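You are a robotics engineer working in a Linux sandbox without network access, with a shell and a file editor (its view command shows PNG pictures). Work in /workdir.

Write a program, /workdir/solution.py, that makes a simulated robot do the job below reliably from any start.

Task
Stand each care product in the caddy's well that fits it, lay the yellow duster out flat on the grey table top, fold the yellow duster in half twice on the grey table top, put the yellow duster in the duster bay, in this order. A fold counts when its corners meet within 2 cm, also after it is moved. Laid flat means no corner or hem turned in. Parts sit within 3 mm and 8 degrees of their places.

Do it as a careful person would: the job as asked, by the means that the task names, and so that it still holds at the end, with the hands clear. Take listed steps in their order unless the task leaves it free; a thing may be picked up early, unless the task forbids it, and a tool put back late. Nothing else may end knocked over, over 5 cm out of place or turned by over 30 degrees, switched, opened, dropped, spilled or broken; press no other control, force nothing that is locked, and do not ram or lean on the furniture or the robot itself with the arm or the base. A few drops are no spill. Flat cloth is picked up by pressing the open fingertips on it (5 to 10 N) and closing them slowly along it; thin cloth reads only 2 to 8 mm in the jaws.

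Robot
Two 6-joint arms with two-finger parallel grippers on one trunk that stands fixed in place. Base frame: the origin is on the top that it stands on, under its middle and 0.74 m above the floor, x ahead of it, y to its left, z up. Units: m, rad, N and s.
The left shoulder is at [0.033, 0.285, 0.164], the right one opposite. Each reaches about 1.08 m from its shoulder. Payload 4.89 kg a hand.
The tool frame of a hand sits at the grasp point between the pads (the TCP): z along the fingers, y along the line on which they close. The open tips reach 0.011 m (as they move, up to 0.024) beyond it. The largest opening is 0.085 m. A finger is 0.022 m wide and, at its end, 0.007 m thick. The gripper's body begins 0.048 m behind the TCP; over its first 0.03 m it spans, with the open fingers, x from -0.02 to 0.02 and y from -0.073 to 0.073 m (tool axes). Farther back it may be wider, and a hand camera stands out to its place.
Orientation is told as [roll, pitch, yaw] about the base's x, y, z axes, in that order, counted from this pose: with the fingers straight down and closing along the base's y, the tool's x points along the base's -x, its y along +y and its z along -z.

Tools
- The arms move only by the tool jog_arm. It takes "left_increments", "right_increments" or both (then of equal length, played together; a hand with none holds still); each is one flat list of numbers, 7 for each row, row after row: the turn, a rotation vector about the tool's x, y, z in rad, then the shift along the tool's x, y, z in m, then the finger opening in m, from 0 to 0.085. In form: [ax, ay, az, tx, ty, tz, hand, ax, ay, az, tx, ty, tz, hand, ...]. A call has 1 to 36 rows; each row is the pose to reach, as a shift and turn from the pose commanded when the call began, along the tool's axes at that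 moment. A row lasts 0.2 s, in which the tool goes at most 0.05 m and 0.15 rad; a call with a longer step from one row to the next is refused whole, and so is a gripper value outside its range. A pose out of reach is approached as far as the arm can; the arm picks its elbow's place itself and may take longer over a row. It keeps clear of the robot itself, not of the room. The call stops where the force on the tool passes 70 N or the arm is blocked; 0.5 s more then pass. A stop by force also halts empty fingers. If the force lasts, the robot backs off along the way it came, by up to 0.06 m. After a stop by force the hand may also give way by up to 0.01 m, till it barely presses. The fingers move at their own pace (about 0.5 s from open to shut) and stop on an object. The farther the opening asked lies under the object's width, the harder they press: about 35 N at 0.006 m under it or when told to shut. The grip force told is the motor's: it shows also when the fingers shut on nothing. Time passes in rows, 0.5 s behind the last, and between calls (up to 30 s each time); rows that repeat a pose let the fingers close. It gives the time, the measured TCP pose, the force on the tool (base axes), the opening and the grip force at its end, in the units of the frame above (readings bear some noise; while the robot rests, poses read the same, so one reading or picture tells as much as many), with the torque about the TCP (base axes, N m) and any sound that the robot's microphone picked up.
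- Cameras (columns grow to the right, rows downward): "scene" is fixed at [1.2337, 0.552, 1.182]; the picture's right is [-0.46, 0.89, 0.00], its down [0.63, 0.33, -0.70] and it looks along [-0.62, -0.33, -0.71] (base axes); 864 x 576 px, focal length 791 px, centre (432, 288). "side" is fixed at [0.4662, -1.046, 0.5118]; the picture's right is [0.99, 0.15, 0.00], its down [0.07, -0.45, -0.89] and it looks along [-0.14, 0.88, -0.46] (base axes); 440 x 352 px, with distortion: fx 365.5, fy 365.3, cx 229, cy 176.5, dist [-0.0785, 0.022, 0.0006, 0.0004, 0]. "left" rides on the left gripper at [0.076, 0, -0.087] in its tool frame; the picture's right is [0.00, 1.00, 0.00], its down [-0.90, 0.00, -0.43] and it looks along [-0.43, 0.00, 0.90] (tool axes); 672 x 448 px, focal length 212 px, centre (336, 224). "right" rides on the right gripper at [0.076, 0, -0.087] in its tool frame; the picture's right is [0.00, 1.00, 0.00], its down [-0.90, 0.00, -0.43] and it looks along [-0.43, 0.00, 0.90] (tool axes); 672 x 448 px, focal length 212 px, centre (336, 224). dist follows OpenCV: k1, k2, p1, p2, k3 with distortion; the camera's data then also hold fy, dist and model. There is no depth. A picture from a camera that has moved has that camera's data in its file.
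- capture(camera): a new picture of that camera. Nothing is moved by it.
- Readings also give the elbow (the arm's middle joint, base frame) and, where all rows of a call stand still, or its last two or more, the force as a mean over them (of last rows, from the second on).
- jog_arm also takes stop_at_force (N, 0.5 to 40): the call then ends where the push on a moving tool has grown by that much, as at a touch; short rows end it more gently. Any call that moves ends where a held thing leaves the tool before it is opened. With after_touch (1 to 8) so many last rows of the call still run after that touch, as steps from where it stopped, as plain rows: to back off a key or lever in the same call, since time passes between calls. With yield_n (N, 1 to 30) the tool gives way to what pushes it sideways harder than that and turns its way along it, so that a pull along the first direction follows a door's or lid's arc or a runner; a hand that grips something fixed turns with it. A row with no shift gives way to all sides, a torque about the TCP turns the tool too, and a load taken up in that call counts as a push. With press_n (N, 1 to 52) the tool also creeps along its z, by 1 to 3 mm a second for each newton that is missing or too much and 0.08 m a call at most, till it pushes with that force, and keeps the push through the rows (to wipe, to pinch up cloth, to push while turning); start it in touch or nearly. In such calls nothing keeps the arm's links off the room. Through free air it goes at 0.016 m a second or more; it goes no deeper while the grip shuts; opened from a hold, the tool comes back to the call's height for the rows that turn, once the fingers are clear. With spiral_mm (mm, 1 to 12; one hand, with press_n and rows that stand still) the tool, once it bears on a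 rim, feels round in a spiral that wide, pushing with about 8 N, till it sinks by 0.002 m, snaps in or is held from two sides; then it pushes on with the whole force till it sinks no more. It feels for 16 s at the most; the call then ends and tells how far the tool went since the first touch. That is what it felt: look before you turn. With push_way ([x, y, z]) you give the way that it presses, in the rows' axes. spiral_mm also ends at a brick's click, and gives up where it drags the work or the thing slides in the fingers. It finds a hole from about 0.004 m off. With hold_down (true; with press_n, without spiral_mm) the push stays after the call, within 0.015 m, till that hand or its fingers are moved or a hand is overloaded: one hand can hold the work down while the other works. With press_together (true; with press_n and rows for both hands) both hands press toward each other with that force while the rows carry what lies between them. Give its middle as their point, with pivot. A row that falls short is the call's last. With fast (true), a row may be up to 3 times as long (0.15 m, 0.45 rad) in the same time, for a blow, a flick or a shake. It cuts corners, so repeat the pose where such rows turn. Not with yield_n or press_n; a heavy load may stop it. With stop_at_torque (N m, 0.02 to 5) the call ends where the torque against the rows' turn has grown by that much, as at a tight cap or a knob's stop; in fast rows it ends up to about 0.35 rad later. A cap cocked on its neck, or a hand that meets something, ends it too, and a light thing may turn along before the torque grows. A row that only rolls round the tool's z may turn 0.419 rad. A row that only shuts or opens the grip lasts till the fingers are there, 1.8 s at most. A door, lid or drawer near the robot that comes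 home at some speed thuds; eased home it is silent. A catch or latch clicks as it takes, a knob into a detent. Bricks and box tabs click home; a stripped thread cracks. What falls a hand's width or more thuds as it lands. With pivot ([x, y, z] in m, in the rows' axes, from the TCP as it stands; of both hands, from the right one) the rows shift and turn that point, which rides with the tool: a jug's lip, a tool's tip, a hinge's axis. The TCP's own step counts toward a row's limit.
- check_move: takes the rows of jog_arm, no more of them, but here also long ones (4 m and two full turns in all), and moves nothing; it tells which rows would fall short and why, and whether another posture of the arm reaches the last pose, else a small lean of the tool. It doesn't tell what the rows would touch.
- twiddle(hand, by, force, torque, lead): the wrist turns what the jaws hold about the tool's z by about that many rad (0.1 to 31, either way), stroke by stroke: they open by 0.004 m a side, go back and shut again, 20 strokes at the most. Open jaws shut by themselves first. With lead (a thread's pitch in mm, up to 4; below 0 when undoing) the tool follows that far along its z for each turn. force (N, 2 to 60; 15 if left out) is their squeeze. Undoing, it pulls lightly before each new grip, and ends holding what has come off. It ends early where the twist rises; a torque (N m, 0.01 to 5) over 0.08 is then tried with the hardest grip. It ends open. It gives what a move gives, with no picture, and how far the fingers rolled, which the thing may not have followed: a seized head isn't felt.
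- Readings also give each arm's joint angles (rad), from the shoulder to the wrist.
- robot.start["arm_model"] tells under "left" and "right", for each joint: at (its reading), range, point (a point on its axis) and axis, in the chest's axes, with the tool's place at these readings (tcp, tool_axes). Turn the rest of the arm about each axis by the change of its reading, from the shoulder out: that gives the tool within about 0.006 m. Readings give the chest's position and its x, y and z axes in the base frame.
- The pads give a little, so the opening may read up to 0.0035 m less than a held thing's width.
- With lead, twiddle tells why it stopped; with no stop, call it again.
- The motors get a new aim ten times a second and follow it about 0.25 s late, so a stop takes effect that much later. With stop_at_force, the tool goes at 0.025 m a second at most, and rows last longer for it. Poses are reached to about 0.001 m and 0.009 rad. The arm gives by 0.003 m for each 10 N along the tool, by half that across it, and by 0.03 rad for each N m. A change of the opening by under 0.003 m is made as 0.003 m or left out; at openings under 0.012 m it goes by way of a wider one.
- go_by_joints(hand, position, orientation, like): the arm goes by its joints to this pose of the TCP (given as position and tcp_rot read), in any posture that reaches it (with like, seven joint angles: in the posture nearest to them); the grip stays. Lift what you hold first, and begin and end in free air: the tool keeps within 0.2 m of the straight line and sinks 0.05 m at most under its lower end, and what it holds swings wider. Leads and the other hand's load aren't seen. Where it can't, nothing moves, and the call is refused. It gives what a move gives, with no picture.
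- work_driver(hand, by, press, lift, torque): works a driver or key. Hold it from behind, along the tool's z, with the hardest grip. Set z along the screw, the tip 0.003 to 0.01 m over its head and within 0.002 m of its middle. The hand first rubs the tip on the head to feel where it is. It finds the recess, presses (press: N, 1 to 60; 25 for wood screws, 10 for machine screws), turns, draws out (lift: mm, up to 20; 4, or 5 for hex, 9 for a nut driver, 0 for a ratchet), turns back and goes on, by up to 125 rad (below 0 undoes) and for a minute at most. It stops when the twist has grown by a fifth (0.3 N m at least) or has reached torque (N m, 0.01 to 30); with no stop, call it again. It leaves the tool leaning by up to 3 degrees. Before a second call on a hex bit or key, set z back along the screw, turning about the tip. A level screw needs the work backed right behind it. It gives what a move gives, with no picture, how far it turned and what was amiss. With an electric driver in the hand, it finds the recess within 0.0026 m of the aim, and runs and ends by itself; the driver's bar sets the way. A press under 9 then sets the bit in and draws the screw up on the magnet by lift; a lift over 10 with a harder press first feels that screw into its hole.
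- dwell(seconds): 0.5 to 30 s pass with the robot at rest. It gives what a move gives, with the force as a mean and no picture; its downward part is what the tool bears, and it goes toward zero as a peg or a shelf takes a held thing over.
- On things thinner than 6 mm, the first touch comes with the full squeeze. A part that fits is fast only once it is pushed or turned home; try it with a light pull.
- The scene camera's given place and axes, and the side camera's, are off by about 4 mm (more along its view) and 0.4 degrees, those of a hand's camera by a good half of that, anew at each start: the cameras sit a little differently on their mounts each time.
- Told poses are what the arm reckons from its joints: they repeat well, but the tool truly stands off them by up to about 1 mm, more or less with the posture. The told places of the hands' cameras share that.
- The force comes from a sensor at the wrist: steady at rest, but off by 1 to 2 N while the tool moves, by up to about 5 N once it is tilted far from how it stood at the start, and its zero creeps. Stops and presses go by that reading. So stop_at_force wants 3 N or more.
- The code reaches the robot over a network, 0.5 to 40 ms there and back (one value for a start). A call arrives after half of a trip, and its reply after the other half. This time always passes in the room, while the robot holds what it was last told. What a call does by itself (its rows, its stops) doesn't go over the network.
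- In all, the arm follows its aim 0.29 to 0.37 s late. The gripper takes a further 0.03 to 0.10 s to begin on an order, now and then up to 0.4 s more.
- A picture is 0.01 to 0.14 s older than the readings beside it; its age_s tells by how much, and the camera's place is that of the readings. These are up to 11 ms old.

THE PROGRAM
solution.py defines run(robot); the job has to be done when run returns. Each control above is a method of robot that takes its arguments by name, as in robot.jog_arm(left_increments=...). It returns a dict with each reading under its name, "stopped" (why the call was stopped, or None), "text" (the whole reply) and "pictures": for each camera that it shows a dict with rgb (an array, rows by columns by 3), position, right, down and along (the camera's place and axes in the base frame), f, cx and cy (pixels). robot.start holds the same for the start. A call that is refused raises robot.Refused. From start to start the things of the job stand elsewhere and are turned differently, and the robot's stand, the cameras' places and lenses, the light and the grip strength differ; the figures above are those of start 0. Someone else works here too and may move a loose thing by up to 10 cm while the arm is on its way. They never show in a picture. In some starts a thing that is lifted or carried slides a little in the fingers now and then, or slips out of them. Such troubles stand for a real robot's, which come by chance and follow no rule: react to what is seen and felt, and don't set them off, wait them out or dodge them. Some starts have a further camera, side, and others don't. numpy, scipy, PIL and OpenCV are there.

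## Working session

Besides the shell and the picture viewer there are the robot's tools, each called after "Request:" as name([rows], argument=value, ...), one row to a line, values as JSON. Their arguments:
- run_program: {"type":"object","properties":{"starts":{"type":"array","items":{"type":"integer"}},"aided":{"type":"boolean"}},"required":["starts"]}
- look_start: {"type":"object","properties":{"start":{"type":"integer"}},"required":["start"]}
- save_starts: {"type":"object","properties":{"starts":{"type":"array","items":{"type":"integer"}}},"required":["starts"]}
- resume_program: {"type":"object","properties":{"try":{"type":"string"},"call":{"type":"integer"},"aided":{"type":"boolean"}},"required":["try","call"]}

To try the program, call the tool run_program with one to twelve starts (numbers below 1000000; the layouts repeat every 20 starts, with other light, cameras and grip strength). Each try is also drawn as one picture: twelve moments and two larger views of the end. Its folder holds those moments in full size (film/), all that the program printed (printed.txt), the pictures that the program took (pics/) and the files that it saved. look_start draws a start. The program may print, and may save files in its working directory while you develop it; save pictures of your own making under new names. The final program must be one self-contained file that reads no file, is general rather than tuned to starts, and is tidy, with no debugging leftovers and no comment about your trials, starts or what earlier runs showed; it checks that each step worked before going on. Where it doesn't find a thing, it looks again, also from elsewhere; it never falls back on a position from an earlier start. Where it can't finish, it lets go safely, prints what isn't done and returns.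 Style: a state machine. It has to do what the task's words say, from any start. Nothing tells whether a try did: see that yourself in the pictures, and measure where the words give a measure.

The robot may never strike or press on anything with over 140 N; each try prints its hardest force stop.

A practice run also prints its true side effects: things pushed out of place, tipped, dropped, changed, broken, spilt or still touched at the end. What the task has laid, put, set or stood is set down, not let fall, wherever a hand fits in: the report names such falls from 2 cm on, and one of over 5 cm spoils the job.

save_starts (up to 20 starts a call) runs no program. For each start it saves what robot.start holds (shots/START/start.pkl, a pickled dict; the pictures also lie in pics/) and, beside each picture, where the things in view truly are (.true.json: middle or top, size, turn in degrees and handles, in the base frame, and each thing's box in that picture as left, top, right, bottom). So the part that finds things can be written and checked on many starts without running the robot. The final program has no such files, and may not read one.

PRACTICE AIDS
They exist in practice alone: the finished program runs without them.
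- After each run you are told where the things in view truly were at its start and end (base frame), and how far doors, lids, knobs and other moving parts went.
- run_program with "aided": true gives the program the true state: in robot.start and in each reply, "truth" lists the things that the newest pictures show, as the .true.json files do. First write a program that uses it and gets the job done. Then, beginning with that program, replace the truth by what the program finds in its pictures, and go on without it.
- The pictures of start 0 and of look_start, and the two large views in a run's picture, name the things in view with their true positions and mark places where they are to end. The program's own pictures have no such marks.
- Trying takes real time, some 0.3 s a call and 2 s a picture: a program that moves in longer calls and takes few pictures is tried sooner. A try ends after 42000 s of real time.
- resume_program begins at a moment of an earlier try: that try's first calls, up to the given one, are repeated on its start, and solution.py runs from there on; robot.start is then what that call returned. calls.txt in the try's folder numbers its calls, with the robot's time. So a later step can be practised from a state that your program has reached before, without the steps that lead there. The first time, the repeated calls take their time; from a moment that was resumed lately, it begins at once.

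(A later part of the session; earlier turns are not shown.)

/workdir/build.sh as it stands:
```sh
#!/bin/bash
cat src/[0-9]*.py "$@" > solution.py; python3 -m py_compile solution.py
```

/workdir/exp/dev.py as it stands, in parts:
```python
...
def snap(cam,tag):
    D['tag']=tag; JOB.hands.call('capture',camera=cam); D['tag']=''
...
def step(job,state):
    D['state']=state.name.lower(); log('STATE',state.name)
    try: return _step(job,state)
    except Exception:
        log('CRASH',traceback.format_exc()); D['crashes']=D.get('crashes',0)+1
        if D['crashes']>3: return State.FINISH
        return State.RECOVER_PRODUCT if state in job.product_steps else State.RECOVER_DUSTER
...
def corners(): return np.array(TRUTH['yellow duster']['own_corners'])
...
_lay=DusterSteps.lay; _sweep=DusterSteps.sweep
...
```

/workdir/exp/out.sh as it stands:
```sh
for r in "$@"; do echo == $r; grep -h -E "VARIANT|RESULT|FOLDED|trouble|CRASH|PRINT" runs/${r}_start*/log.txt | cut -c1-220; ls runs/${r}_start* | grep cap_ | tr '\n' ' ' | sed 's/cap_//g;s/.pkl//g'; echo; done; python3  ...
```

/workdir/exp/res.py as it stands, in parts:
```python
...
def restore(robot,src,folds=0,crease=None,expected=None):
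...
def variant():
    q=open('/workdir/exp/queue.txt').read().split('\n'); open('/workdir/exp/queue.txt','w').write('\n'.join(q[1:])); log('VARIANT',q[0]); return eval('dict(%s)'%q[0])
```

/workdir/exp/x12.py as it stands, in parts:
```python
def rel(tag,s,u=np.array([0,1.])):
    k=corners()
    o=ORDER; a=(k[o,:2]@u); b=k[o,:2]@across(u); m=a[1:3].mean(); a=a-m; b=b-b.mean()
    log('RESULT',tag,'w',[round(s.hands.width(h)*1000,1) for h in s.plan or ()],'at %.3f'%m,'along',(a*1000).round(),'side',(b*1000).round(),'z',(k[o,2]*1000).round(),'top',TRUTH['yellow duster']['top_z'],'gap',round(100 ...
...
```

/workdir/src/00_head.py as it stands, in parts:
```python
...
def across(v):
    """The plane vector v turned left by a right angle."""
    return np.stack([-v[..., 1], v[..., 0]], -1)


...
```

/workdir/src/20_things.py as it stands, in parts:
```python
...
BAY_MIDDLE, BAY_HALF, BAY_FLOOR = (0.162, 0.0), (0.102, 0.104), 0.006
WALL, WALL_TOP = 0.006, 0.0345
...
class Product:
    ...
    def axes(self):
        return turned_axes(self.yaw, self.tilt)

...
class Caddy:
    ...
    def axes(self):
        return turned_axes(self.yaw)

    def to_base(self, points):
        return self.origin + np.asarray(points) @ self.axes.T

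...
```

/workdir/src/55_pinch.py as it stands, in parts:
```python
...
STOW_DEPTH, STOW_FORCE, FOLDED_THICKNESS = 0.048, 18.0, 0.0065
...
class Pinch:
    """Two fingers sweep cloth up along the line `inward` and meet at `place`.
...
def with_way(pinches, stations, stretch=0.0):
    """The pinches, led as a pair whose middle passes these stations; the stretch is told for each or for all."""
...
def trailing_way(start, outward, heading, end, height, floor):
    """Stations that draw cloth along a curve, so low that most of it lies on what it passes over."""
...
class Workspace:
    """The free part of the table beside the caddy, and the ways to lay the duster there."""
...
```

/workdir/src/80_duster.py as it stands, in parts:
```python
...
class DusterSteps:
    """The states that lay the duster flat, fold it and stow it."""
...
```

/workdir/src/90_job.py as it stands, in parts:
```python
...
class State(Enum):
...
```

```bash
cd /workdir; cat > exp/x17.py <<'EOF'
exec(open('/workdir/exp/x12.py').read().split('def stows')[0])
def stows(self, point, inward):
    toward=np.sign((corners().mean(0)[:2]-point)@across(inward))*across(inward); off=V.get('off',0)
    pinch = Pinch(point + STOW_DEPTH * inward+off*toward, inward, STOW_DEPTH + 0.008, step=FOLDED_THICKNESS, force=STOW_FORCE)
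    heading = self.caddy.axes[:2, 1]
    end = self.caddy.to_base((*BAY_MIDDLE, 0))[:2] + V.get('far',.068) * heading+off*np.sign(toward@across(inward))*across(-heading)
    way = trailing_way(pinch.place, -inward, heading, end, WALL_TOP + V.get('high',0.025), BAY_FLOOR + 0.003)
    for bow in (0.3, 0.15, 0.0):
        way[-2:, 4] = 0.5 * bow, bow
        yield 10 * (0.45 - bow), with_way([pinch], way)
def sweep(s):
    rel('before',s,np.array([1.,.18])); _sweep(s)
    for h in s.plan: snap(h,'pinched')
    rel('pinched',s,np.array([1.,.18]))
def lay(s,lacking):
    _lay(s,lacking); snap('side','laid'); rel('laid',s)
def run(robot):
    global V,ORDER
    V=variant(); globals().update({k:v for k,v in V.items() if k.isupper()})
    Workspace.stows=stows; ORDER=np.array([2,1,0,3]); DusterSteps.lay=lay; DusterSteps.sweep=sweep
    restore(robot,'016_start4',2,(1,0),np.array([.37,0.])); s=JOB.duster
    JOB.step(State.INSPECT); JOB.step(State.STOW); rel('stowed',s)
    JOB.step(State.INSPECT); rel('end',s)
EOF
./build.sh exp/dev.py exp/res.py exp/x17.py
cat > exp/queue.txt <<'EOF'
STOW_DEPTH=.034,STOW_FORCE=7.,FOLDED_THICKNESS=.005
STOW_DEPTH=.024,STOW_FORCE=10.,FOLDED_THICKNESS=.005
EOF
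tail -5 runs/059_start4/calls.txt
```

```text
275 473.5 s jog_arm
276 477.3 s jog_arm
277 477.5 s capture
278 481.5 s jog_arm
279 481.8 s capture
```

Request:
resume_program(try="059_start4", call=277, aided=true)

```text
start 4: the program ran to its end; ended at 503 s after 14 calls; force stops 0; side effects: none; picture: runs/060_start4/film.png
truly, at the start (base frame, m): oak oil bottle middle [0.12, -0.176, 0.053], turned -69.0 degrees; touch-up paint pot middle [0.313, -0.306, 0.03], turned 118.0 degrees; wax brush middle [0.2, -0.114, 0.053], turned 82.0 degrees; scratch pen middle [0.252, -0.201, 0.038], turned 115.0 degrees; beeswax tin middle [0.453, -0.138, 0.022], turned -169.0 degrees; glue bottle middle [0.37, -0.071, 0.044], turned 171.0 degrees; wax filler stick middle [0.487, -0.249, 0.03], turned 126.0 degrees; yellow duster middle [0.343, 0.08, 0.019], its own corners [[0.348, -0.016, 0.001], [0.301, 0.112, 0.004], [0.386, 0.199, 0.001], [0.392, 0.011, 0.001]], 28% lying open; grey table top top [0.25, 0.1, 0.0], turned 90.0 degrees; duster bay top [0.442, 0.43, 0.006], turned 90.0 degrees; oak caddy middle [0.385, 0.43, 0.017], turned 90.0 degrees
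truly, at the end (base frame, m): oak oil bottle middle [0.251, 0.35, 0.059], turned -68.0 degrees; touch-up paint pot middle [0.254, 0.507, 0.036], turned 88.0 degrees; wax brush middle [0.243, 0.404, 0.059], turned 172.0 degrees; scratch pen middle [0.243, 0.449, 0.044], turned 85.0 degrees; beeswax tin middle [0.301, 0.43, 0.028], turned -168.0 degrees; glue bottle middle [0.311, 0.356, 0.05], turned 169.0 degrees; wax filler stick middle [0.312, 0.504, 0.036], turned 90.0 degrees; yellow duster middle [0.439, 0.435, 0.01], its own corners [[0.512, 0.347, 0.011], [0.509, 0.348, 0.01], [0.515, 0.357, 0.007], [0.507, 0.361, 0.015]], 26% lying open; grey table top top [0.25, 0.1, 0.0], turned 90.0 degrees; duster bay top [0.442, 0.43, 0.006], turned 90.0 degrees; oak caddy middle [0.385, 0.43, 0.017], turned 90.0 degrees
```

Request:
resume_program(try="059_start4", call=277, aided=true)

```text
start 4: the program ran to its end; ended at 501 s after 14 calls; force stops 0; side effects: none; picture: runs/061_start4/film.png
truly, at the start (base frame, m): oak oil bottle middle [0.12, -0.176, 0.053], turned -69.0 degrees; touch-up paint pot middle [0.313, -0.306, 0.03], turned 118.0 degrees; wax brush middle [0.2, -0.114, 0.053], turned 82.0 degrees; scratch pen middle [0.252, -0.201, 0.038], turned 115.0 degrees; beeswax tin middle [0.453, -0.138, 0.022], turned -169.0 degrees; glue bottle middle [0.37, -0.071, 0.044], turned 171.0 degrees; wax filler stick middle [0.487, -0.249, 0.03], turned 126.0 degrees; yellow duster middle [0.343, 0.08, 0.019], its own corners [[0.348, -0.016, 0.001], [0.301, 0.112, 0.004], [0.386, 0.199, 0.001], [0.392, 0.011, 0.001]], 28% lying open; grey table top top [0.25, 0.1, 0.0], turned 90.0 degrees; duster bay top [0.442, 0.43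, 0.006], turned 90.0 degrees; oak caddy middle [0.385, 0.43, 0.017], turned 90.0 degrees
truly, at the end (base frame, m): oak oil bottle middle [0.251, 0.35, 0.059], turned -68.0 degrees; touch-up paint pot middle [0.254, 0.507, 0.036], turned 88.0 degrees; wax brush middle [0.243, 0.404, 0.059], turned 172.0 degrees; scratch pen middle [0.243, 0.449, 0.044], turned 85.0 degrees; beeswax tin middle [0.301, 0.43, 0.028], turned -168.0 degrees; glue bottle middle [0.311, 0.356, 0.05], turned 169.0 degrees; wax filler stick middle [0.312, 0.504, 0.036], turned 90.0 degrees; yellow duster middle [0.444, 0.423, 0.01], its own corners [[0.526, 0.345, 0.01], [0.521, 0.344, 0.009], [0.526, 0.356, 0.007], [0.526, 0.354, 0.015]], 27% lying open; grey table top top [0.25, 0.1, 0.0], turned 90.0 degrees; duster bay top [0.442, 0.43, 0.006], turned 90.0 degrees; oak caddy middle [0.385, 0.43, 0.017], turned 90.0 degrees
```

```bash
cd /workdir; bash exp/out.sh 060 061
```

```text
== 060
[0.0 c0] VARIANT STOW_DEPTH=.034,STOW_FORCE=7.,FOLDED_THICKNESS=.005
[478.5 c2] FOLDED? 2 True gap 16 [[-4.0, -2.0, 0.5], [-4.0, 3.0, -1.5], [11.0, -2.0, -1.5], [-3.0, 1.0, 2.5]]
[483.8 c4] RESULT before w [42.0] at 0.269 along [15.0, 0.0, -0.0, 1.0] side [-4.0, 4.0, -1.0, 2.0] z [1.0, 1.0, 3.0, 5.0] top 0.016 gap 16
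[489.1 c7] RESULT pinched w [4.4] at 0.266 along [13.0, 0.0, -0.0, 15.0] side [-5.0, 3.0, -1.0, 4.0] z [1.0, 2.0, 3.0, 8.0] top 0.027 gap 17
[497.7 c10] RESULT laid w [3.6] at 0.346 along [10.0, 1.0, -1.0, 14.0] side [-4.0, 2.0, -1.0, 4.0] z [7.0, 10.0, 11.0, 17.0] top 0.037 gap 16
[501.8 c12] RESULT stowed w [] at 0.347 along [10.0, 1.0, -1.0, 14.0] side [-4.0, 2.0, -1.0, 4.0] z [7.0, 10.0, 11.0, 15.0] top 0.026 gap 15
[503.1 c14] FOLDED? 2 True gap 15 [[1.25, -6.25, 0.25], [-1.75, -5.25, -0.75], [4.25, 3.75, -3.75], [-3.75, 7.75, 4.25]]
[503.1 c14] RESULT end w [] at 0.347 along [10.0, 1.0, -1.0, 14.0] side [-4.0, 2.0, -1.0, 4.0] z [7.0, 10.0, 11.0, 15.0] top 0.026 gap 15
001_inspect 002_stow 003_stow_pinched 004_stow_laid 005_inspect 
== 061
[0.0 c0] VARIANT STOW_DEPTH=.024,STOW_FORCE=10.,FOLDED_THICKNESS=.005
[478.5 c2] FOLDED? 2 True gap 16 [[-4.0, -2.0, 0.5], [-4.0, 3.0, -1.5], [11.0, -2.0, -1.5], [-3.0, 1.0, 2.5]]
[482.8 c4] RESULT before w [32.5] at 0.269 along [15.0, 0.0, -0.0, 1.0] side [-4.0, 4.0, -1.0, 2.0] z [1.0, 1.0, 3.0, 5.0] top 0.016 gap 16
[487.1 c7] RESULT pinched w [8.8] at 0.268 along [14.0, -1.0, 1.0, 6.0] side [-4.0, 4.0, -1.0, 1.0] z [1.0, 2.0, 3.0, 6.0] top 0.015 gap 16
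[495.9 c10] RESULT laid w [3.2] at 0.344 along [12.0, -1.0, 1.0, 10.0] side [-1.0, 4.0, -1.0, -1.0] z [7.0, 9.0, 10.0, 15.0] top 0.029 gap 13
[498.9 c12] RESULT stowed w [] at 0.344 along [12.0, -1.0, 1.0, 10.0] side [-1.0, 4.0, -1.0, -1.0] z [7.0, 9.0, 10.0, 15.0] top 0.021 gap 13
[500.3 c14] FOLDED? 2 False gap 13 [[1.25, -4.75, -0.25], [-3.75, -5.75, -1.25], [1.25, 6.25, -3.25], [1.25, 4.25, 4.75]]
[500.3 c14] RESULT end w [] at 0.344 along [12.0, -1.0, 1.0, 10.0] side [-1.0, 4.0, -1.0, -1.0] z [7.0, 9.0, 10.0, 15.0] top 0.021 gap 13
001_inspect 002_stow 003_stow_pinched 004_stow_laid 005_inspect 
060_start4   w 3.6 along [-3 10 -4 -3] side [ 4 -4 -1  2] z [1 1 3 5] gap 16 -> along [-5  4 -6  8] side [ 2 -4 -1  4] z [10  7 11 15] gap 15
061_start4   w 3.2 along [-3 10 -4 -3] side [ 4 -4 -1  2] z [1 1 3 5] gap 16 -> along [-6  6 -5  4] side [ 4 -1 -1 -1] z [ 9  7 10 15] gap 13
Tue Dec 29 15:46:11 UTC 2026
```

```bash
cd /workdir; cat src/40_pictures.py; cat zq.py; cat xs.py; cat exp/t_stow.py; grep " find " runs/061_start4/log.txt | cut -c1-300; cat tools.py
```

```text
# ---------------------------------------------------------------- pictures


def sampled(image, pixels):
    """The image's values at these pixels, interpolated; zero outside it."""
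    flat = np.float32(pixels).reshape(-1, 2)
    padded = np.resize(flat, (max(1, -(-len(flat) // 1024)), 1024, 2))
    values = cv2.remap(image, padded, None, cv2.INTER_LINEAR).reshape(-1, *image.shape[2:])
    return values[:len(flat)].reshape(pixels.shape[:-1] + image.shape[2:])


def blurred(image, sigma):
    return cv2.GaussianBlur(image, (0, 0), sigma)


class Picture:
    """A hand camera's picture, with the table's grey as its white and the arms masked."""

    def __init__(self, shot, arms, mount=np.zeros(6)):
        self.shot = shot
        self.focal, self.centre = shot["f"], np.array([shot["cx"], shot["cy"]]) - 0.5
        self.remount(mount)
        rgb = np.asarray(shot["rgb"], np.float32) + 2
        size = rgb.shape[1::-1]
        pixels = np.stack(np.meshgrid(*(np.arange(1.5, n, 4) for n in size)), -1)
        ranges = self.free_ranges(self.rays(pixels), arms)
        self.nearness = cv2.resize(1 / ranges, size)
        self.free = np.float32(self.nearness < 0.25)
        self.colour = rgb / self.table_grey(rgb[2::4, 2::4], self.on_plane(pixels, 0.0), np.isinf(ranges))

    def remount(self, mount):
        """Set the camera's place and axes, corrected by a turn and a shift in its own frame."""
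        told = np.array([self.shot[key] for key in ("right", "down", "along")])
        self.axes = Rotation.from_rotvec(mount[:3]).as_matrix() @ told
        self.place = self.shot["position"] + mount[3:] @ told

    def free_ranges(self, rays, balls):
        """How far each ray goes before it meets one of the balls."""
        centres, radii = balls[0] - self.place, balls[1]
        ahead = (dot(centres, centres) - radii ** 2 > 0.02 ** 2) & (centres @ self.axes[2] > 0)
        centres, radii = np.float32(centres[ahead]), np.float32(radii[ahead])
        met = np.float32(rays) @ centres.T > np.sqrt(dot(centres, centres) - radii ** 2)
        return np.where(met, norm(centres) - radii, np.inf).min(-1, initial=np.inf)

    @staticmethod
    def table_grey(rgb, places, free):
        dull = rgb.min(-1) > 0.68 * rgb.max(-1)
        near = (np.abs(places[..., 0] - 0.28) < 0.25) & (np.abs(places[..., 1]) < 0.55)
        samples = rgb[free & dull & near & (rgb.mean(-1) > 60)]
        return np.median(samples if len(samples) > 200 else rgb[free], 0)

    def project(self, points):
        local = (points - self.place) @ self.axes.T
        return self.centre + self.focal * local[..., :2] / np.maximum(local[..., 2:], 1e-3)

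    def rays(self, pixels):
        return unit(at_height((pixels - self.centre) / self.focal, 1.0) @ self.axes)

    def on_plane(self, pixels, z):
        rays = self.rays(pixels)
        return self.place + rays * ((self.place[2] - z) / np.maximum(-rays[..., 2:], 1e-3))

    def sees(self, pixels):
        return sampled(self.free, pixels) > 0.99

    def shows(self, points):
        """Which points lie in the picture with no arm in front of them."""
        pixels = self.project(points)
        inside = ((pixels > 0) & (pixels < np.subtract(self.free.shape[::-1], 1))).all(-1)
        return inside & (sampled(self.nearness, pixels) * norm(points - self.place) < 0.9)

    @cached_property
    def tints(self):
        """log(red / green), log(blue / green) and log(green) for each pixel."""
        red, green, blue = np.moveaxis(np.log(blurred(self.colour, 0.7) + 0.02), -1, 0)
        return np.dstack([red - green, blue - green, green])

    @cached_property
    def slopes(self):
        """How fast brightness and colour change across and down the picture, in shade as in light."""
        smooth = blurred(self.colour, 0.7)
        level = blurred(self.colour, 2.0) + 0.08
        slopes = []
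        for order in ((1, 0), (0, 1)):
            slope = cv2.Scharr(smooth, cv2.CV_32F, *order) / (32 * level)
            grey = slope.mean(-1, keepdims=True)
            slopes.append(grey + 2.0 * (slope - grey))
        return slopes

    @cached_property
    def grain(self):
        """The edges as a field: twice their direction, with a length of one where they are clear."""
        x, y = self.slopes
        field = np.dstack([dot(y, y) - dot(x, x), -2 * dot(x, y)])
        return blurred(field / (dot(x, x) + dot(y, y) + 0.004)[..., None], 0.8)


def yellowness(colour):
    """Near 0 for the table, up to 0.3 for oak, over 0.4 for the duster."""
    return 1 - colour[..., 2] / np.maximum(colour[..., :2].min(-1), 0.05)


"""zq.py cols mmperpx size run:caps ... : zoom on the four true corners, plain and with stretched contrast"""
import sys,glob,tools,cv2,numpy as np,pickle
ims=[];lab=[];res=float(sys.argv[2])/1000;S=int(sys.argv[3])
for spec in sys.argv[4:]:
    run,rng=spec.split(':'); ns=[n for r in rng.split(',') for n in range(int(r.split('-')[0]),int(r.split('-')[-1])+1)]
    for n in ns:
      for f in glob.glob('runs/%s/cap_%03d_*.pkl'%(run.replace('_','_start'),n)):
        c=pickle.load(open(f,'rb')); im=cv2.imdecode(c['png'],1)[:,:,::-1].copy(); d=c['truth'].get('yellow duster'); P=np.array(d['own_corners']); p=P.mean(0)
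        depth=(p-c['position'])@c['along']
        if depth<.02: continue
        m=tools.proj(c,p); s=depth/c['f']/res
        if not(0<m[0]<im.shape[1] and 0<m[1]<im.shape[0]): continue
        A=np.array([[s,0,S/2-s*m[0]],[0,s,S/2-s*m[1]]]); im=cv2.warpAffine(im,A,(S,S),flags=cv2.INTER_CUBIC)
        g=im[...,:2].astype(float).mean(-1); y=(g-im[...,2])>.35*g; lo,hi=np.percentile(g[y],(8,99.5)) if y.sum()>50 else (0,255)
        e=np.repeat((np.clip((g-lo)/(hi-lo),0,1)*255).astype('u1')[...,None],3,-1).copy()
        for k in np.argsort(P[:,2]):
            q=A@[*tools.proj(c,P[k]),1]; cv2.circle(e,tuple(int(v) for v in q),2,[(255,0,0),(0,200,0),(0,80,255),(255,0,255)][list(np.argsort(P[:,2])).index(k)],-1)
        ims+=[im,e]; lab+=['%s#%d %s d%.0f'%(run,n,c['tag'][-7:],depth*1000),'gap %.0f'%(1000*np.linalg.norm(P[:,None]-P,axis=-1).max())]
tools.grid(ims,int(sys.argv[1]),'v/g.png',lab,1)
"""xs.py RUN... : cross-section at the hem side from the peek pictures"""
import pickle,glob,cv2,numpy as np,sys
out=[]
for r in sys.argv[1:]:
  for f in sorted(glob.glob(f'/workdir/runs/{r}_start*/cap_*peek_hem.pkl')):
    c=pickle.load(open(f,'rb')); im=cv2.imdecode(c['png'],1)[:,:,::-1]; K=np.array(c['truth']['yellow duster']['own_corners']); k=K.mean(0)
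    xs=np.arange(k[0]-.015,k[0]+.18,.00015)[:1300]; zs=np.arange(.035,-.005,-.00015)
    P=np.stack(np.broadcast_arrays(xs[None],k[1],zs[:,None]),-1); d=P-c['position']; z=d@c['along']; u=c['cx']+c['f']*(d@c['right'])/z; v=c['cy']+c['f']*(d@c['down'])/z
    w=cv2.remap(im,u.astype('f4'),v.astype('f4'),cv2.INTER_CUBIC); w=(255*(w/255.)**.45).astype('u1'); g=cv2.createCLAHE(5,(6,2)).apply(w[...,0]); g=np.repeat(g[...,None],3,-1).copy()
    cv2.putText(g,r,(5,20),0,.6,(255,0,0)); out.append(g)
cv2.imwrite('v/g.png',np.vstack(out)[:,:,::-1])
import glob,pickle,numpy as np,sys
np.set_printoptions(linewidth=200,suppress=True)
for r in sorted(g for a in sys.argv[1:] for g in glob.glob(f'/workdir/runs/{a}_start*')):
    fs=sorted(glob.glob(r+'/cap_*.pkl'))
    for i,f in enumerate(fs):
        if not f.endswith('_stow.pkl'): continue
        j=next((j for j in range(i,len(fs)) if 'inspect' in fs[j]),None)
        if j is None or j-i<3: continue
        out=[]
        for q in (i-1,j):
            c=pickle.load(open(fs[q],'rb')); d=c['truth']['yellow duster']; k=np.array(d['own_corners']); 
            if q==i-1: order=np.argsort(k[:,2]); 
            v=np.array(d['centre'][:2])-k[:,:2].mean(0)
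            if q==i-1:
                p=pickle.load(open(fs[j-1],'rb')); s=pickle.load(open(f,'rb')); h=s['cam']; u=s['poses'][h][:2]-np.array(d['centre'][:2]); u/=np.linalg.norm(u); w=p['widths'][h]
            else: u=np.array([0,1.])
            n=np.array([-u[1],u[0]]); n*=np.sign(n@v); k=k[order]; k[:,:2]-=k[:,:2].mean(0)
            out.append('along %s side %s z %s gap %2.0f'%((k[:,:2]@u*1000).round().astype(int),(k[:,:2]@n*1000).round().astype(int),(k[:,2]*1000).astype(int),1000*np.linalg.norm(k[:,None]-k,axis=-1).max()))
        print(r[14:].ljust(12),'w %.1f'%(w*1000),' -> '.join(out))
[478.5 c2]   find 0.5s area 0.278 cut 0.00 sides [166.0, 170.0, 163.0, 170.0] dent 4 corners [[[0.29, -0.109], 90], [[0.457, -0.081], 87], [[0.426, 0.083], 95], [[0.261, 0.055], 89]] TRUE 0.26 0.016 [[0.288, -0.106, 0.003], [0.288, -0.101, 0.001], [0.303, -0.106, 0.001], [0.289, -0.103, 0.005]] pair
[500.3 c14]   find 0.5s area 0.277 cut 0.00 sides [164.0, 166.0, 179.0, 161.0] dent 6 corners [[[0.365, 0.339], 92], [[0.531, 0.343], 91], [[0.517, 0.517], 92], [[0.358, 0.503], 92]] TRUE 0.27 0.021 [[0.526, 0.345, 0.01], [0.521, 0.344, 0.009], [0.526, 0.356, 0.007], [0.526, 0.354, 0.015]] pairs [5.
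import pickle, glob, json, cv2, numpy as np, os, sys
def load(run, pat='*'):
    out=[]
    for f in sorted(glob.glob(f'{run}/pics/{pat}.json')):
        if 'true' in f: continue
        c=json.load(open(f))
        for k in ('position','right','down','along'): c[k]=np.array(c[k])
        c['rgb']=cv2.imread(f[:-5]+'.png')[:,:,::-1].copy(); c['name']=os.path.basename(f)[:-5]
        out.append(c)
    return out
def grid(ims,cols,path,labels=None,scale=1.0,bgr=False):
    ims=[(i if i.ndim==3 else cv2.cvtColor(i.astype('u1'),cv2.COLOR_GRAY2BGR)) for i in ims]
    ims=[np.ascontiguousarray(i if bgr else i[:,:,::-1]).copy() for i in ims]
    if scale!=1: ims=[cv2.resize(i,None,fx=scale,fy=scale,interpolation=cv2.INTER_AREA if scale<1 else cv2.INTER_CUBIC) for i in ims]
    h=max(i.shape[0] for i in ims); w=max(i.shape[1] for i in ims)
    rows=(len(ims)+cols-1)//cols
    G=np.zeros((rows*h,cols*w,3),'u1')
    for k,i in enumerate(ims):
        if labels: cv2.putText(i,str(labels[k]),(4,16),0,.5,(0,0,255),1,cv2.LINE_AA)
        G[k//cols*h:k//cols*h+i.shape[0],k%cols*w:k%cols*w+i.shape[1]]=i
    cv2.imwrite(path,G)
if __name__=='__main__':
    run=sorted(glob.glob('runs/'+sys.argv[1]+'*'))[0]
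    sel=sys.argv[2] if len(sys.argv)>2 else '*'
    cs=[c for s in sel.split(',') for c in load(run,s)]
    cs=[c for c in cs if not c['name'].startswith('000') or sel!='*']
    cs.sort(key=lambda c:c['name'])
    sc=float(sys.argv[3]) if len(sys.argv)>3 else 1; cols=int(sys.argv[4]) if len(sys.argv)>4 else 3
    ims=[c['rgb'] if c['rgb'].shape[1]==672 else cv2.resize(c['rgb'],(672,448),interpolation=cv2.INTER_AREA) for c in cs]
    grid(ims,cols,'v/g.png',[c['name'] for c in cs],sc)
def proj(c,P):
    Q=np.asarray(P,float)-c['position']; z=Q@c['along']
    return np.stack([c['cx']+c['f']*(Q@c['right'])/z-.5,c['cy']+c['f']*(Q@c['down'])/z-.5],-1)
def rect(c,x0,x1,y0,y1,z,res):
    X,Y=np.meshgrid(np.arange(x0,x1,res),np.arange(y0,y1,res),indexing='ij')
    uv=proj(c,np.stack([X,Y,0*X+z],-1)).astype('f4')
    return cv2.remap(c['rgb'],uv[...,0],uv[...,1],cv2.INTER_CUBIC)
def caps(run,pat='*'):
    out=[]
    for f in sorted(glob.glob(f'{run}/cap_*_{pat}.pkl')):
        c=pickle.load(open(f,'rb')); c['rgb']=cv2.imdecode(c['png'],1)[:,:,::-1].copy(); c['file']=f; out.append(c)
    return out
```

```bash
cd /workdir; cat src/60_scene.py; sed -n 1,110p src/20_things.py
```

```text
# ---------------------------------------------------------------- what is known of the table

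SURE, DOUBTFUL, GONE = 0.32, 0.22, 0.12
CALM = 0.25


class Scene:
    """Takes the pictures and keeps track of table, caddy and products."""

    def __init__(self, hands):
        self.hands = hands
        self.mounts = {hand: np.zeros(6) for hand in HANDS}
        self.recent = deque(maxlen=8)
        self.table = self.caddy = None
        self.loose, self.last_seen = {}, {}
        self.seated, self.given_up, self.mistaken = [], [], []

    def products(self, without=None):
        seats = [self.caddy.seat(kind) for kind in self.seated]
        return [product for product in seats + list(self.loose.values()) if product.kind != without]

    def things(self, without=None):
        return [self.caddy] + self.products(without) if self.caddy else []

    @property
    def missing(self):
        return [kind for kind in KINDS if kind not in (*self.loose, *self.seated, *self.given_up)]

    def note(self, product):
        kind = product.kind
        self.forget(kind)
        self.last_seen[kind] = product.middle
        if product.upright and norm(product.origin - self.caddy.seat(kind).origin) < 0.0045:
            self.seated.append(kind)
        else:
            self.loose[kind] = product

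    def forget(self, kind):
        self.loose.pop(kind, None)
        self.seated = [other for other in self.seated if other != kind]

    def see(self, hand):
        """A picture from a hand's camera, once the arm has come to rest."""
        hands = self.hands
        time.sleep(CALM)
        shot = hands.call("capture", camera=hand)["pictures"][hand]
        arms = [hands.arm[arm].body(hands.pose(arm), np.clip(hands.width(arm), 0, OPEN)) for arm in HANDS]
        self.recent.append(Picture(shot, joined(*map(whole, arms)), self.mounts[hand]))
        return self.recent[-1]

    def look_at(self, target, distance, choice=0):
        """Look down on a point with whichever hand can; choice picks another side to look from."""
        hands, things = self.hands, self.things()
        for hand in sorted(HANDS, key=lambda hand: abs(target[1] - 0.08 - hands.arm[hand].foot[1])):
            poses = view_poses(hands, hand, target, distance, things)
            if choice:
                poses = poses[np.abs(poses[:, 4]) > 0.1]
            if len(poses):
                hands.arrange({hand: poses[3 * choice % len(poses)]}, things)
                return self.see(hand)
        raise Trouble("no pose to look from")

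    def calibrate(self, hand):
        """Look at the caddy from several sides, which tells how the hand's camera is mounted."""
        hands, things = self.hands, self.things()
        poses = view_poses(hands, hand, self.caddy.to_base(BLOCK_TOP * UP), 0.19, things)
        pictures = []
        while len(poses) and len(pictures) < 3:
            pose, poses = poses[0], poses[np.abs(wrap(poses[:, 3] - poses[0, 3])) > 1.2]
            poses = poses[np.argsort(np.abs(poses[:, 4]) + 0.2 * np.abs(poses[:, 3] - pose[3]))]
            try:
                hands.arrange({hand: pose}, things, lowest=0.09)
            except Trouble:
                continue
            pictures.append(self.see(hand))
        if len(pictures) > 1:
            caddy, mount, met = calibrate(pictures, self.caddy)
            if met > 0.65:
                self.caddy, self.mounts[hand] = caddy, mount

    def refit_caddy(self, picture, held=()):
        """Fit the caddy to a picture, and search for it if it has been moved; tells whether it showed."""
        caddy, met = fit_caddy([picture], self.caddy, self.products() + list(held))
        if met < 0.55:
            caddy, met = find_caddy([picture], held)
            caddy, met = fit_caddy([picture], caddy, [*map(caddy.seat, self.seated), *held])
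        if met >= 0.55:
            self.caddy = caddy
        return met >= 0.55

    def places(self, pictures):
        """Points of the table and the caddy that a product could rest on, as far as they are in view."""
        places = spread_out(*(np.arange(low + 0.01, high, 0.005) for low, high in self.table.T))
        places = places[np.any([picture.sees(picture.project(places)) & (norm(places - picture.place) < 0.6)
                                for picture in pictures], 0)]
        on_block = self.caddy.distance(at_height(places, 0.02)) < 0
        places[:, 2] = np.where(on_block, BLOCK_TOP, np.where(self.caddy.footprint(places) < 0, BAY_FLOOR, 0))
        return places

    def find(self, pictures, tilt=0.0, rise=0.0, slack=0.0):
        """Look in these pictures for the missing products, resting with this tilt."""
        if not self.missing:
            return
        places, found = self.places(pictures) + rise * UP, []
        wells = np.array([self.caddy.seat(kind).origin for kind in KINDS])
        for kind in self.missing:
            for score, product in sightings(pictures, kind, np.vstack([places, wells]), tilt, self.products(), slack):
                mistakes = sum(old.kind == kind and norm(old.middle - product.middle) < 0.02 for old in self.mistaken)
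                found.append((score - 0.06 * mistakes, product))
        for score, product in sorted(found, key=lambda pair: -pair[0]):
            vacant = all(other.distance(product.middle) > 0.004 for other in self.products())
            if score > SURE + 0.04 * slack and vacant and product.kind in self.missing:
                self.note(product)

    def review(self, picture):
        """Check the products that a picture shows plainly, and forget those that are no longer there."""
        for product in self.products():
            others = self.products(product.kind)
            if product.upright and in_plain_view(picture, product, others):
                score, fitted = rated([picture], product, others)
                if score < (GONE if product.kind in self.seated else DOUBTFUL):
                    self.forget(product.kind)
                elif product.kind in self.loose and norm(fitted.origin - product.origin) > 0.005:
                    self.note(fitted)

    def bare(self, spot, radius):
        """Whether the newest picture of a spot on the table shows no cloth there."""
        points = spot + at_height(radius * np.array([0.5, 1.0])[:, None, None] * direction(np.arange(12) * math.pi / 6), 0.0)
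        for picture in reversed(self.recent):
            pixels = picture.project(points)
            if picture.sees(pixels).all():
                return (yellowness(sampled(picture.colour, pixels)) < 0.25).all()
        return False

    def free_spots(self, product):
        """Places on the table to stand a product for a while, the handiest first."""
        spots = spread_out(np.arange(0.24, self.table[1, 0] - 0.08, 0.04), np.arange(-0.42, 0.2, 0.04))
        room = room_gap((spots[:, None] + 0.02 * UP, np.array([product.kind.radius])), self.things(product.kind))
        costs = (norm(spots[:, :2] - (0.36, -0.12)) + 0.5 * norm(spots[:, :2] - product.middle[:2])
                 + 5 * np.maximum(0.08 - room, 0))
        if product.upright and product.origin[2] < 0.003:
            costs[norm(spots - product.origin) < 0.06] = np.inf
        order = [i for i in np.argsort(costs) if room[i] > 0.03 and np.isfinite(costs[i])]
        bare = (spots[i] for i in order if self.bare(spots[i], product.kind.radius + 0.015))
        return [Product(product.kind, spot) for spot in itertools.islice(bare, 8)]


# ---------------------------------------------------------------- the things


@dataclass
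class Wire:
    """Points on a solid's edges, each with its tangent and the normals of the two faces there.

    An edge that is not sharp shows only where it is part of the silhouette.
    """
    points: np.ndarray
    tangents: np.ndarray
    faces: np.ndarray
    sharp: np.ndarray

    @classmethod
    def of(cls, pieces):
        pieces = [np.broadcast_arrays(*(np.asarray(part, float) for part in piece)) for piece in pieces]
        points, tangents, first, second, sharp = map(np.concatenate, zip(*pieces))
        return cls(points, tangents, np.array([first, second]), sharp[:, 0] > 0)

    def shown(self, eyes):
        first, second = (eyes @ faces.T > dot(faces, self.points) for faces in self.faces)
        return (first != second) | (first & self.sharp)


def line(a, b, first, second, sharp=True, step=0.004):
    """A straight piece of a wire."""
    a, b = np.asarray(a, float), np.asarray(b, float)
    count = max(1, round(norm(b - a) / step))
    return a + (np.arange(count)[:, None] + 0.5) / count * (b - a), (b - a) / count, first, second, sharp


def ring(middle, radius, square, first, second, sharp=True, step=0.004):
    """A round or square piece of a wire; its two faces are given as (outward, upward)."""
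    count = 4 * max(3, round(radius * math.pi / 2 / step))
    share = (np.arange(count) + 0.5) / count
    out = at_height(direction((np.floor(4 * share) / 4 if square else share) * 2 * math.pi), 0.0)
    along = np.cross(UP, out)
    points = middle + radius * (out + square * along * (8 * share[:, None] % 2 - 1))
    tangents = along * radius * (8 if square else 2 * math.pi) / count
    return points, tangents, first[0] * out + first[1] * UP, second[0] * out + second[1] * UP, sharp


@dataclass(frozen=True)
class Kind:
    """A product. Its profile lists (height, radius, colour from there on) in mm from the foot up."""
    name: str
    grip_height: float
    well: tuple
    well_radius: float
    profile: tuple
    square: bool = False

    @cached_property
    def outline(self):
        return np.array([row[:2] for row in self.profile]) / 1000

    @property
    def height(self):
        return self.outline[-1, 0]

    @property
    def radius(self):
        return self.outline[:, 1].max()

    @property
    def width(self):
        return 2 * float(np.interp(self.grip_height, *self.outline.T))

    @cached_property
    def faces(self):
        """The normals (outward, upward) of the bottom, of each band and of the top."""
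        rise, widening = unit(np.diff(self.outline, axis=0)).T
        return np.vstack([(0, -1), np.column_stack([rise, -widening]), (0, 1)])

    @cached_property
    def wire(self):
        colours = [row[2] for row in self.profile]
        pieces = []
        for i, (height, radius) in enumerate(self.outline):
            sharp = i + 1 == len(colours) or (i > 0 and colours[i] != colours[i - 1])
            pieces.append(ring(height * UP, radius, self.square, *self.faces[i:i + 2], sharp))
        half = math.pi / (4 if self.square else 20)
        for (low, r0), (top, r1), (out, up) in zip(self.outline, self.outline[1:], self.faces[1:]):
            for angle in np.arange(half, 2 * math.pi, 2 * half) if top - low > 0.004 else ():
                spoke = direction(angle) * (math.sqrt(2) if self.square else 1.0)
                sides = [at_height(out * direction(angle + turn), up) for turn in (-half, half)]
                pieces.append(line(at_height(r0 * spoke, low), at_height(r1 * spoke, top), *sides, False, 0.007))
        return Wire.of(pieces)

    @cached_property
    def skin(self):
        """Patches of the surface: places, normals scaled by their share of their colour, colour numbers."""
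        rows = []
        edges = np.vstack([self.outline, (self.height, 0.0)])
        for a, b, face, (_, _, colour) in zip(edges, edges[1:], self.faces[1:], self.profile):
            count = round(norm(b - a) / 0.012 + 0.2)
            for share, angle in itertools.product((np.arange(count) + 0.5) / max(count, 1), range(8)):
                height, radius = a + share * (b - a)
                out = direction(math.pi / 2 * (angle // 2) if self.square else math.pi / 4 * angle)
                area = norm(b - a) / count * radius
                rows.append([*radius * out, height, *area * face[0] * out, area * face[1], list(COLOURS).index(colour)])
        points, normals, colours = np.split(np.array(rows), [3, 6], 1)
        colours = colours[:, 0].astype(int)
        return points, normals / np.bincount(colours, norm(normals))[colours, None], colours


# Middle and spread of log(red / green), log(blue / green) and log(green), with the table's grey as white.
COLOURS = {
    "gold": ((0.2, -0.6, 0.0), (0.13, 0.25, 0.7)),
```

```bash
cd /workdir; grep -h "press_n" runs/016_start*/log.txt | sed 's/.*press_n[^}]*}//' | sed 's/ [lr] \[.*//' | sort | uniq -c | sort -rn | head; echo; grep -h " jog " runs/016_start*/log.txt | grep -v press_n | sed 's/.* jog [0-9]* //' | sed 's/ [lr] \[.*//' | sed 's/[0-9.]\+/N/g' | sort | uniq -c | sort -rn | head -20; echo; grep -h PRINT runs/016_start*/log.txt | sed 's/.*PRINT//' | sed 's/[0-9.]\+/N/g'| sort | uniq -c | sort -rn | head -30; cat exp/story.py; cat exp/t_ways.py
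```

```text
   1010  
      1  stopped in row 9 (right hand): the arm was blocked; the commanded pose is now the measured one

   3640  
    122 {'stop_at_force': N} 
    116 {'stop_at_force': N} stopped in row N (right hand): the force on the tool changed by as much as was asked; the commanded pose now lies on the row's line, as far along as the tool got
    100 {'stop_at_force': N} stopped in row N (left hand): the force on the tool changed by as much as was asked; the commanded pose now lies on the row's line, as far along as the tool got
     21  stopped in row N (right hand): the held thing left the tool; the commanded pose is now the measured one
      9  stopped in row N (left hand): the held thing left the tool; the commanded pose is now the measured one
      1 {'stop_at_force': N} stopped in row N (left hand): the held thing left the tool; the commanded pose is now the measured one

     21  stow: the duster cannot be reached
     12  spread: the duster cannot be reached
     10  spread: the right hand fell short
     10  spread: stopped in row N (right hand): the held thing left the tool; the commanded pose is now the measured one
      8  The fold is not true, so the duster is opened againN
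      7  carry: stopped in row N (right hand): the held thing left the tool; the commanded pose is now the measured one
      6  spread: stopped in row N (left hand): the held thing left the tool; the commanded pose is now the measured one
      6  Not done: the duster is not folded and in its bay
      5  DoneN
      3  spread: the duster was not pinched
      3  carry: stopped in row N (left hand): the held thing left the tool; the commanded pose is now the measured one
      2  open_out: the right hand fell short
      2  open_out: the left hand fell short
      2  open_out: stopped in row N (right hand): the held thing left the tool; the commanded pose is now the measured one
      1  spread: the duster has slipped
      1  open_out: the duster was not pinched
      1  inspect: the left hand fell short
      1  insert: stopped in row N (right hand): the held thing left the tool; the commanded pose is now the measured one
      1  hang: the left hand fell short
      1  hang: the duster has slipped
      1  hang: stopped in row N (right hand): the held thing left the tool; the commanded pose is now the measured one
      1  Not done: the duster is not in its bay
import sys,re,glob
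for run in sorted((r for p in sys.argv[1:] for r in glob.glob('runs/'+(p.replace('_','_start') if '_' in p else p+'_start*'))),key=lambda r:int(r.split('start')[1])):
    out=[];state=None;cap=0;t0=None
    for l in open(run+'/log.txt'):
        m=re.search(r'cap (\d+) \w+ inspect',l)
        if m: cap=int(m[1])
        if ' STATE ' in l:
            state=l.split()[-1]
            if state=='INSPECT' and t0 is None: t0=l.split()[0][1:]
            if state in('HANG','OPEN_OUT','SPREAD','FOLD','STOW'): out.append({'HANG':'H','OPEN_OUT':'O','SPREAD':'S','FOLD':'FOLD','STOW':'STOW'}[state])
        if state=='INSPECT' and re.search(r'\]   find ',l):
            m=re.search(r'TRUE (\S+)',l); out.append(' %s'%(m and int(round(100*float(m[1])))))
        if 'PRINT' in l and t0: out.append('!')
        if 'CRASH' in l: out.append('CRASH')
        if 'FOLDED?' in l: w=l.split('FOLDED?')[1].split(); out.append('[#%d f%s %s %smm]'%(cap,w[0],w[1][0],w[3]))
    print(run[5:],'t',t0,''.join(out))
import glob,pickle,json,numpy as np,time,math,sys
exec(compile(''.join(open(f).read() for f in sorted(glob.glob('/workdir/src/[0-9]*.py'))),'src','exec'),globals())
class R: pass
def rect(m,size): return Outline((np.abs(MAP-m)<np.array(size)/2).all(-1),np.zeros(MAP_SHAPE,bool))
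class Got(Exception): pass
def approach(s,options):
    t=time.process_time(); p=best_plan(s.hands,options,s.scene.things()); raise Got(p,time.process_time()-t)
DusterSteps.approach=approach
def show(f):
    try: f()
    except Got as g:
        p,t=g.args
        if not p: return 'NONE(%.0fs)'%t,None
        q=[x for x,_ in p.values()]; w=np.mean([x.way[-1] for x in q],0)
        return '%s[%s|%.2f,%.2f t%.1f b%.1f]%s'%(''.join(h[0] for h in p),','.join('%.2g'%x.lean for x in q),w[0],w[1],w[3],w[4],'(%.0fs)'%t if t>2 else ''),p
for k in map(int,sys.argv[1:]) if sys.argv[1:] else range(20):
    r=R(); r.start=pickle.load(open(f'/workdir/shots/{k}/start.pkl','rb')); H=Hands(r)
    T={t['name']:t for f in glob.glob(f'/workdir/shots/{k}/**/*.true.json',recursive=True) for t in json.load(open(f))['things']}
    top=np.array(T['grey table top']['top'][:2]) if 'grey table top' in T else np.array(T['oak caddy']['centre'][:2])-(.135,.33)
    sc=Scene(H); sc.table=np.array([top-TABLE_SIZE/2,top+TABLE_SIZE/2]); sc.caddy=Caddy(at_height(top+(0.03,0.33),0.),0.); sc.seated=list(KINDS); H.choose_parking(sc.things())
    d=DusterSteps(H,sc); m=d.space.middle; out=[]; x,y=np.eye(2)
    for h in (x,-x):
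        d.outline=rect(m,(.326,.326)); d.heading=h; d.moves=[]; out.append('S'+show(d.spread)[0])
        d.moves=[State.SPREAD]; out.append('M'+show(d.smooth)[0])
    t,p=show(d.fold); out.append('F1'+t)
    if p:
        d.plan=p; c=p['left'][0].outward; mid=np.mean([q.way[-1,:2] for q,_ in p.values()],0)-.055*c
        d.outline=rect(mid,.33-.165*np.abs(c.round())); d.folds=1; t,p=show(d.fold); out.append('F2'+t)
    if p:
        d.plan=p; d.crease=c=p['left'][0].outward; mid=np.mean([q.way[-1,:2] for q,_ in p.values()],0)-.04*c
        d.outline=rect(mid,(.165,.165)); d.folds=2; out.append('ST'+show(d.stow)[0])
    print(k,m.round(2),' '.join(out),flush=True)
```

```bash
cd /workdir; python3 exp/story.py 016 | cut -c1-420; ls runs | sed 's/_start.*//' | uniq -c | awk '$1>1'; grep -h "FOLDED? 1" runs/01[6-9]*/log.txt runs/02*/log.txt | cut -c1-200 | head -50
```

```text
016_start2 t 230.6  28H 54O 53S 93S! 89S 90S 91S 94S 90S! 82S 89S 97H! 20H! 25S! 25S! 25S! 25H 37O 40S 49S 95S 90S! 88S! 75H 45O 50S 96S 97S 99S 100FOLD 53[#108 f1 T 18mm]FOLD 26[#113 f2 T 38mm]!H 45O 44S 45S 56H 34O 34S 45S 49H 38O 52S 89S 89S 93S!
016_start3 t 212.9  30H 32O 45S 79S 97FOLD 52[#60 f1 T 12mm]FOLD 32[#65 f2 F 173mm]!H 43O 51S 52S 69S 98S 99FOLD 51[#82 f1 T 10mm]FOLD 27[#87 f2 T 18mm]STOW 26[#91 f2 T 13mm]!
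016_start4 t 203.2  28H 32O 46S 96S 91S 94S 89S 98S 96S 98S 94S 98H 33O 36S 57S 79S 85S 98S 95S 100FOLD 50[#90 f1 T 11mm]FOLD 27[#95 f2 T 22mm]STOW 26[#99 f2 T 21mm]!
016_start6 t 215.7  33H 55O! 60S 92S! 92H 50O! 46S 50S 76S 90S 99S 97S 98S 95S 87S 80H 43O 54S 76S 90S 100S! 100H! 18H 41O 40S 67S 73S 73S 74H 45O! 47S 79S! 93S 89S! 94S 98FOLD 51[#126 f1 T 7mm]FOLD 26[#131 f2 T 14mm]STOW 26[#135 f2 T 15mm]!
016_start7 t 209.9  30H 38O 51S 74S 97S 94S 96S 100S 96S 100S 100FOLD 50[#71 f1 T 7mm]FOLD 33[#76 f2 F 129mm]!H 48O 37S 52S 52H 48O 32S 35S 62S 94S 93S 90S 96S 91S 93S 96H 38O 51S 62S 94S 98S 88S 96S 95S 99FOLD 50[#130 f1 T 12mm]FOLD 30[#135 f2 F 110mm]!H 30S 61S 86S 96S 92S 96S!
016_start8 t 218.2  32H 45O 46S 81S 97S 96S 99S 100FOLD 50[#68 f1 T 9mm]FOLD 27[#73 f2 F 38mm]!H 23S! 23S! 23S! 23H 24S 34S 50S 96S! 84H 37O! 35H 33O 39S 77S 95S 91S 92S 95S 92S 99FOLD 51[#115 f1 T 12mm]FOLD 34[#120 f2 F 187mm]!H 30O 53S 81S 96S 96S 98S! 53H 48O 50S 85S 87S 92S! 76H!
016_start9 t 205.8  28H 40O 61S 96S 96S 95S 97S 97S 96S 94S 97S 96H 42O 48S 97S 93S 98S 98S 98S 93S 99FOLD 51[#92 f1 T 16mm]FOLD 27[#97 f2 T 21mm]STOW 27[#101 f2 T 27mm]STOW! 27[#102 f2 T 27mm]STOW! 27[#103 f2 T 27mm]STOW! 27[#104 f2 T 27mm]STOW! 27[#105 f2 T 27mm]STOW! 27[#106 f2 T 27mm]STOW! 27[#107 f2 T 27mm]STOW! 27[#108 f2 T 27mm]STOW! 27[#109 f2 T 27mm]STOW! 27[#110 f2 T 27mm]STOW! 27[#111 f2 T 27mm]STOW! 27[#1
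016_start10 t 317.7  30H 64O 60S 90S 88S 97S 97S 100FOLD 52[#88 f1 T 6mm]FOLD 27[#93 f2 T 20mm]STOW 27[#97 f2 T 14mm]!
016_start11 t 270.5  32H 47O! 49S! 52H 50O 50S! 93S! 85S! 93S! 83H 67O 59S! 73S! 64S 89S 85S! 94S 97S! 83S 95S 98H 70O 61S! 87S! 76S 92S 97S! 84S! 89S 95S 92S 98H 32O 35S 79S 96S 89S 98S 99S 91S! 83H 42O 42S 93S 99FOLD!
016_start13 t 270.9  30H 30O 44S 90S 95S 96S 95S 98FOLD 51[#75 f1 T 19mm]FOLD 26[#80 f2 T 32mm]!H 29S! 29S! 29S! 29H 40O 41S 57S 89S 97S 91S 100S 99S 98S 98S 97H 42O 63S 97S 99S 94S 99S! 86H 50O! 48S 73S 84S! 77H 42O 42S 86S 91S 93S 94S 89S 93S!
016_start14 t 205.4  27H 36O 65S 84S 99FOLD 50[#60 f1 T 7mm]FOLD 27[#65 f2 T 27mm]STOW 28[#69 f2 T 40mm]!H 25S! 25S! 25S! 25H 24H 25H 35O 34S 94S! 86S 93S 93S 92S 94S 82S 93S 89H! 46O 41S 75S 98S 92S 93S 88S 95S 94S 95S! 85H 60O! 61S 86S! 86S 96S 89S 94S 93S!
016_start16 t 273.1  32H 54O 59S 95S 100S 86S 96S 89S 98S 92S 100FOLD 52[#83 f1 T 7mm]FOLD 28[#88 f2 F 27mm]STOW 27[#92 f2 F 26mm]!
      2 003
     12 004
     12 007
     12 008
     12 016
[536.5 c297] FOLDED? 1 True gap 6 [[-0.25, 165.25, -0.25], [1.75, 162.25, -1.25], [0.75, -165.75, -1.25], [-2.25, -161.75, 2.75]]
[496.1 c258] FOLDED? 1 True gap 19 [[-1.5, 167.5, -3.75], [-1.5, -159.5, -3.75], [-0.5, -162.5, -1.75], [3.5, 154.5, 9.25]]
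[350.4 c192] FOLDED? 1 True gap 7 [[1.5, 162.25, -0.5], [0.5, -158.75, -0.5], [-0.5, -165.75, -0.5], [-1.5, 162.25, 1.5]]
[570.1 c306] FOLDED? 1 True gap 7 [[-1.0, -165.0, 1.25], [0.0, 161.0, 0.25], [2.0, 162.0, -0.75], [-1.0, -158.0, -0.75]]
[951.6 c462] FOLDED? 1 True gap 18 [[6.5, 166.25, -3.5], [-2.5, 157.25, -2.5], [-1.5, -167.75, -3.5], [-2.5, -155.75, 9.5]]
[364.0 c193] FOLDED? 1 True gap 12 [[4.25, -166.5, -1.25], [-3.75, -158.5, 1.75], [-0.75, 166.5, -0.25], [0.25, 158.5, -0.25]]
[585.9 c296] FOLDED? 1 True gap 10 [[5.75, 167.75, -0.5], [-6.25, -160.25, 1.5], [0.75, -167.25, 1.5], [-0.25, 159.75, -2.5]]
[761.5 c376] FOLDED? 1 True gap 11 [[-3.0, 162.0, -2.5], [1.0, -161.0, 7.5], [-1.0, -165.0, -2.5], [3.0, 164.0, -2.5]]
[1227.2 c589] FOLDED? 1 True gap 7 [[0.5, -162.75, -1.5], [1.5, 160.25, -1.5], [-0.5, 162.25, 4.5], [-1.5, -159.75, -1.5]]
[503.7 c265] FOLDED? 1 True gap 7 [[3.25, -165.25, -1.0], [-1.75, -162.25, 2.0], [0.25, 165.75, 0.0], [-1.75, 161.75, -1.0]]
[1214.7 c594] FOLDED? 1 True gap 12 [[-1.5, 165.5, -3.0], [2.5, 159.5, 7.0], [-0.5, -161.5, -1.0], [-0.5, -163.5, -3.0]]
[445.8 c236] FOLDED? 1 True gap 9 [[4.5, -166.75, -0.75], [0.5, -158.75, 1.25], [-2.5, 165.25, 0.25], [-2.5, 160.25, -0.75]]
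[968.9 c476] FOLDED? 1 True gap 12 [[5.25, -165.5, 4.5], [1.25, 159.5, -2.5], [-8.75, 165.5, -4.5], [2.25, -159.5, 2.5]]
[780.3 c385] FOLDED? 1 True gap 16 [[-1.5, -164.25, -5.25], [5.5, -158.25, 7.75], [-1.5, 162.75, 2.75], [-2.5, 159.75, -5.25]]
```

```bash
cd /workdir; ls runs/0[3-6]*/cap_* | grep -E "peek|bay|close|table" | sed 's/runs.//'; python3 xs.py 059
```

```text
037_start4/cap_002_inspect_table.pkl
037_start4/cap_003_inspect_table.pkl
037_start4/cap_004_inspect_table.pkl
037_start4/cap_018_inspect_bay.pkl
037_start4/cap_019_inspect_bay.pkl
037_start4/cap_020_inspect_bay.pkl
042_start4/cap_016_inspect_bay.pkl
042_start4/cap_017_inspect_bay.pkl
042_start4/cap_018_inspect_bay.pkl
046_start4/cap_002_tidy_closed.pkl
046_start4/cap_003_tidy_bay.pkl
046_start4/cap_004_tidy_bay.pkl
058_start4/cap_001_peek_hem.pkl
058_start4/cap_002_peek_front.pkl
058_start4/cap_003_peek_fold1.pkl
059_start4/cap_013_peek_hem.pkl
```

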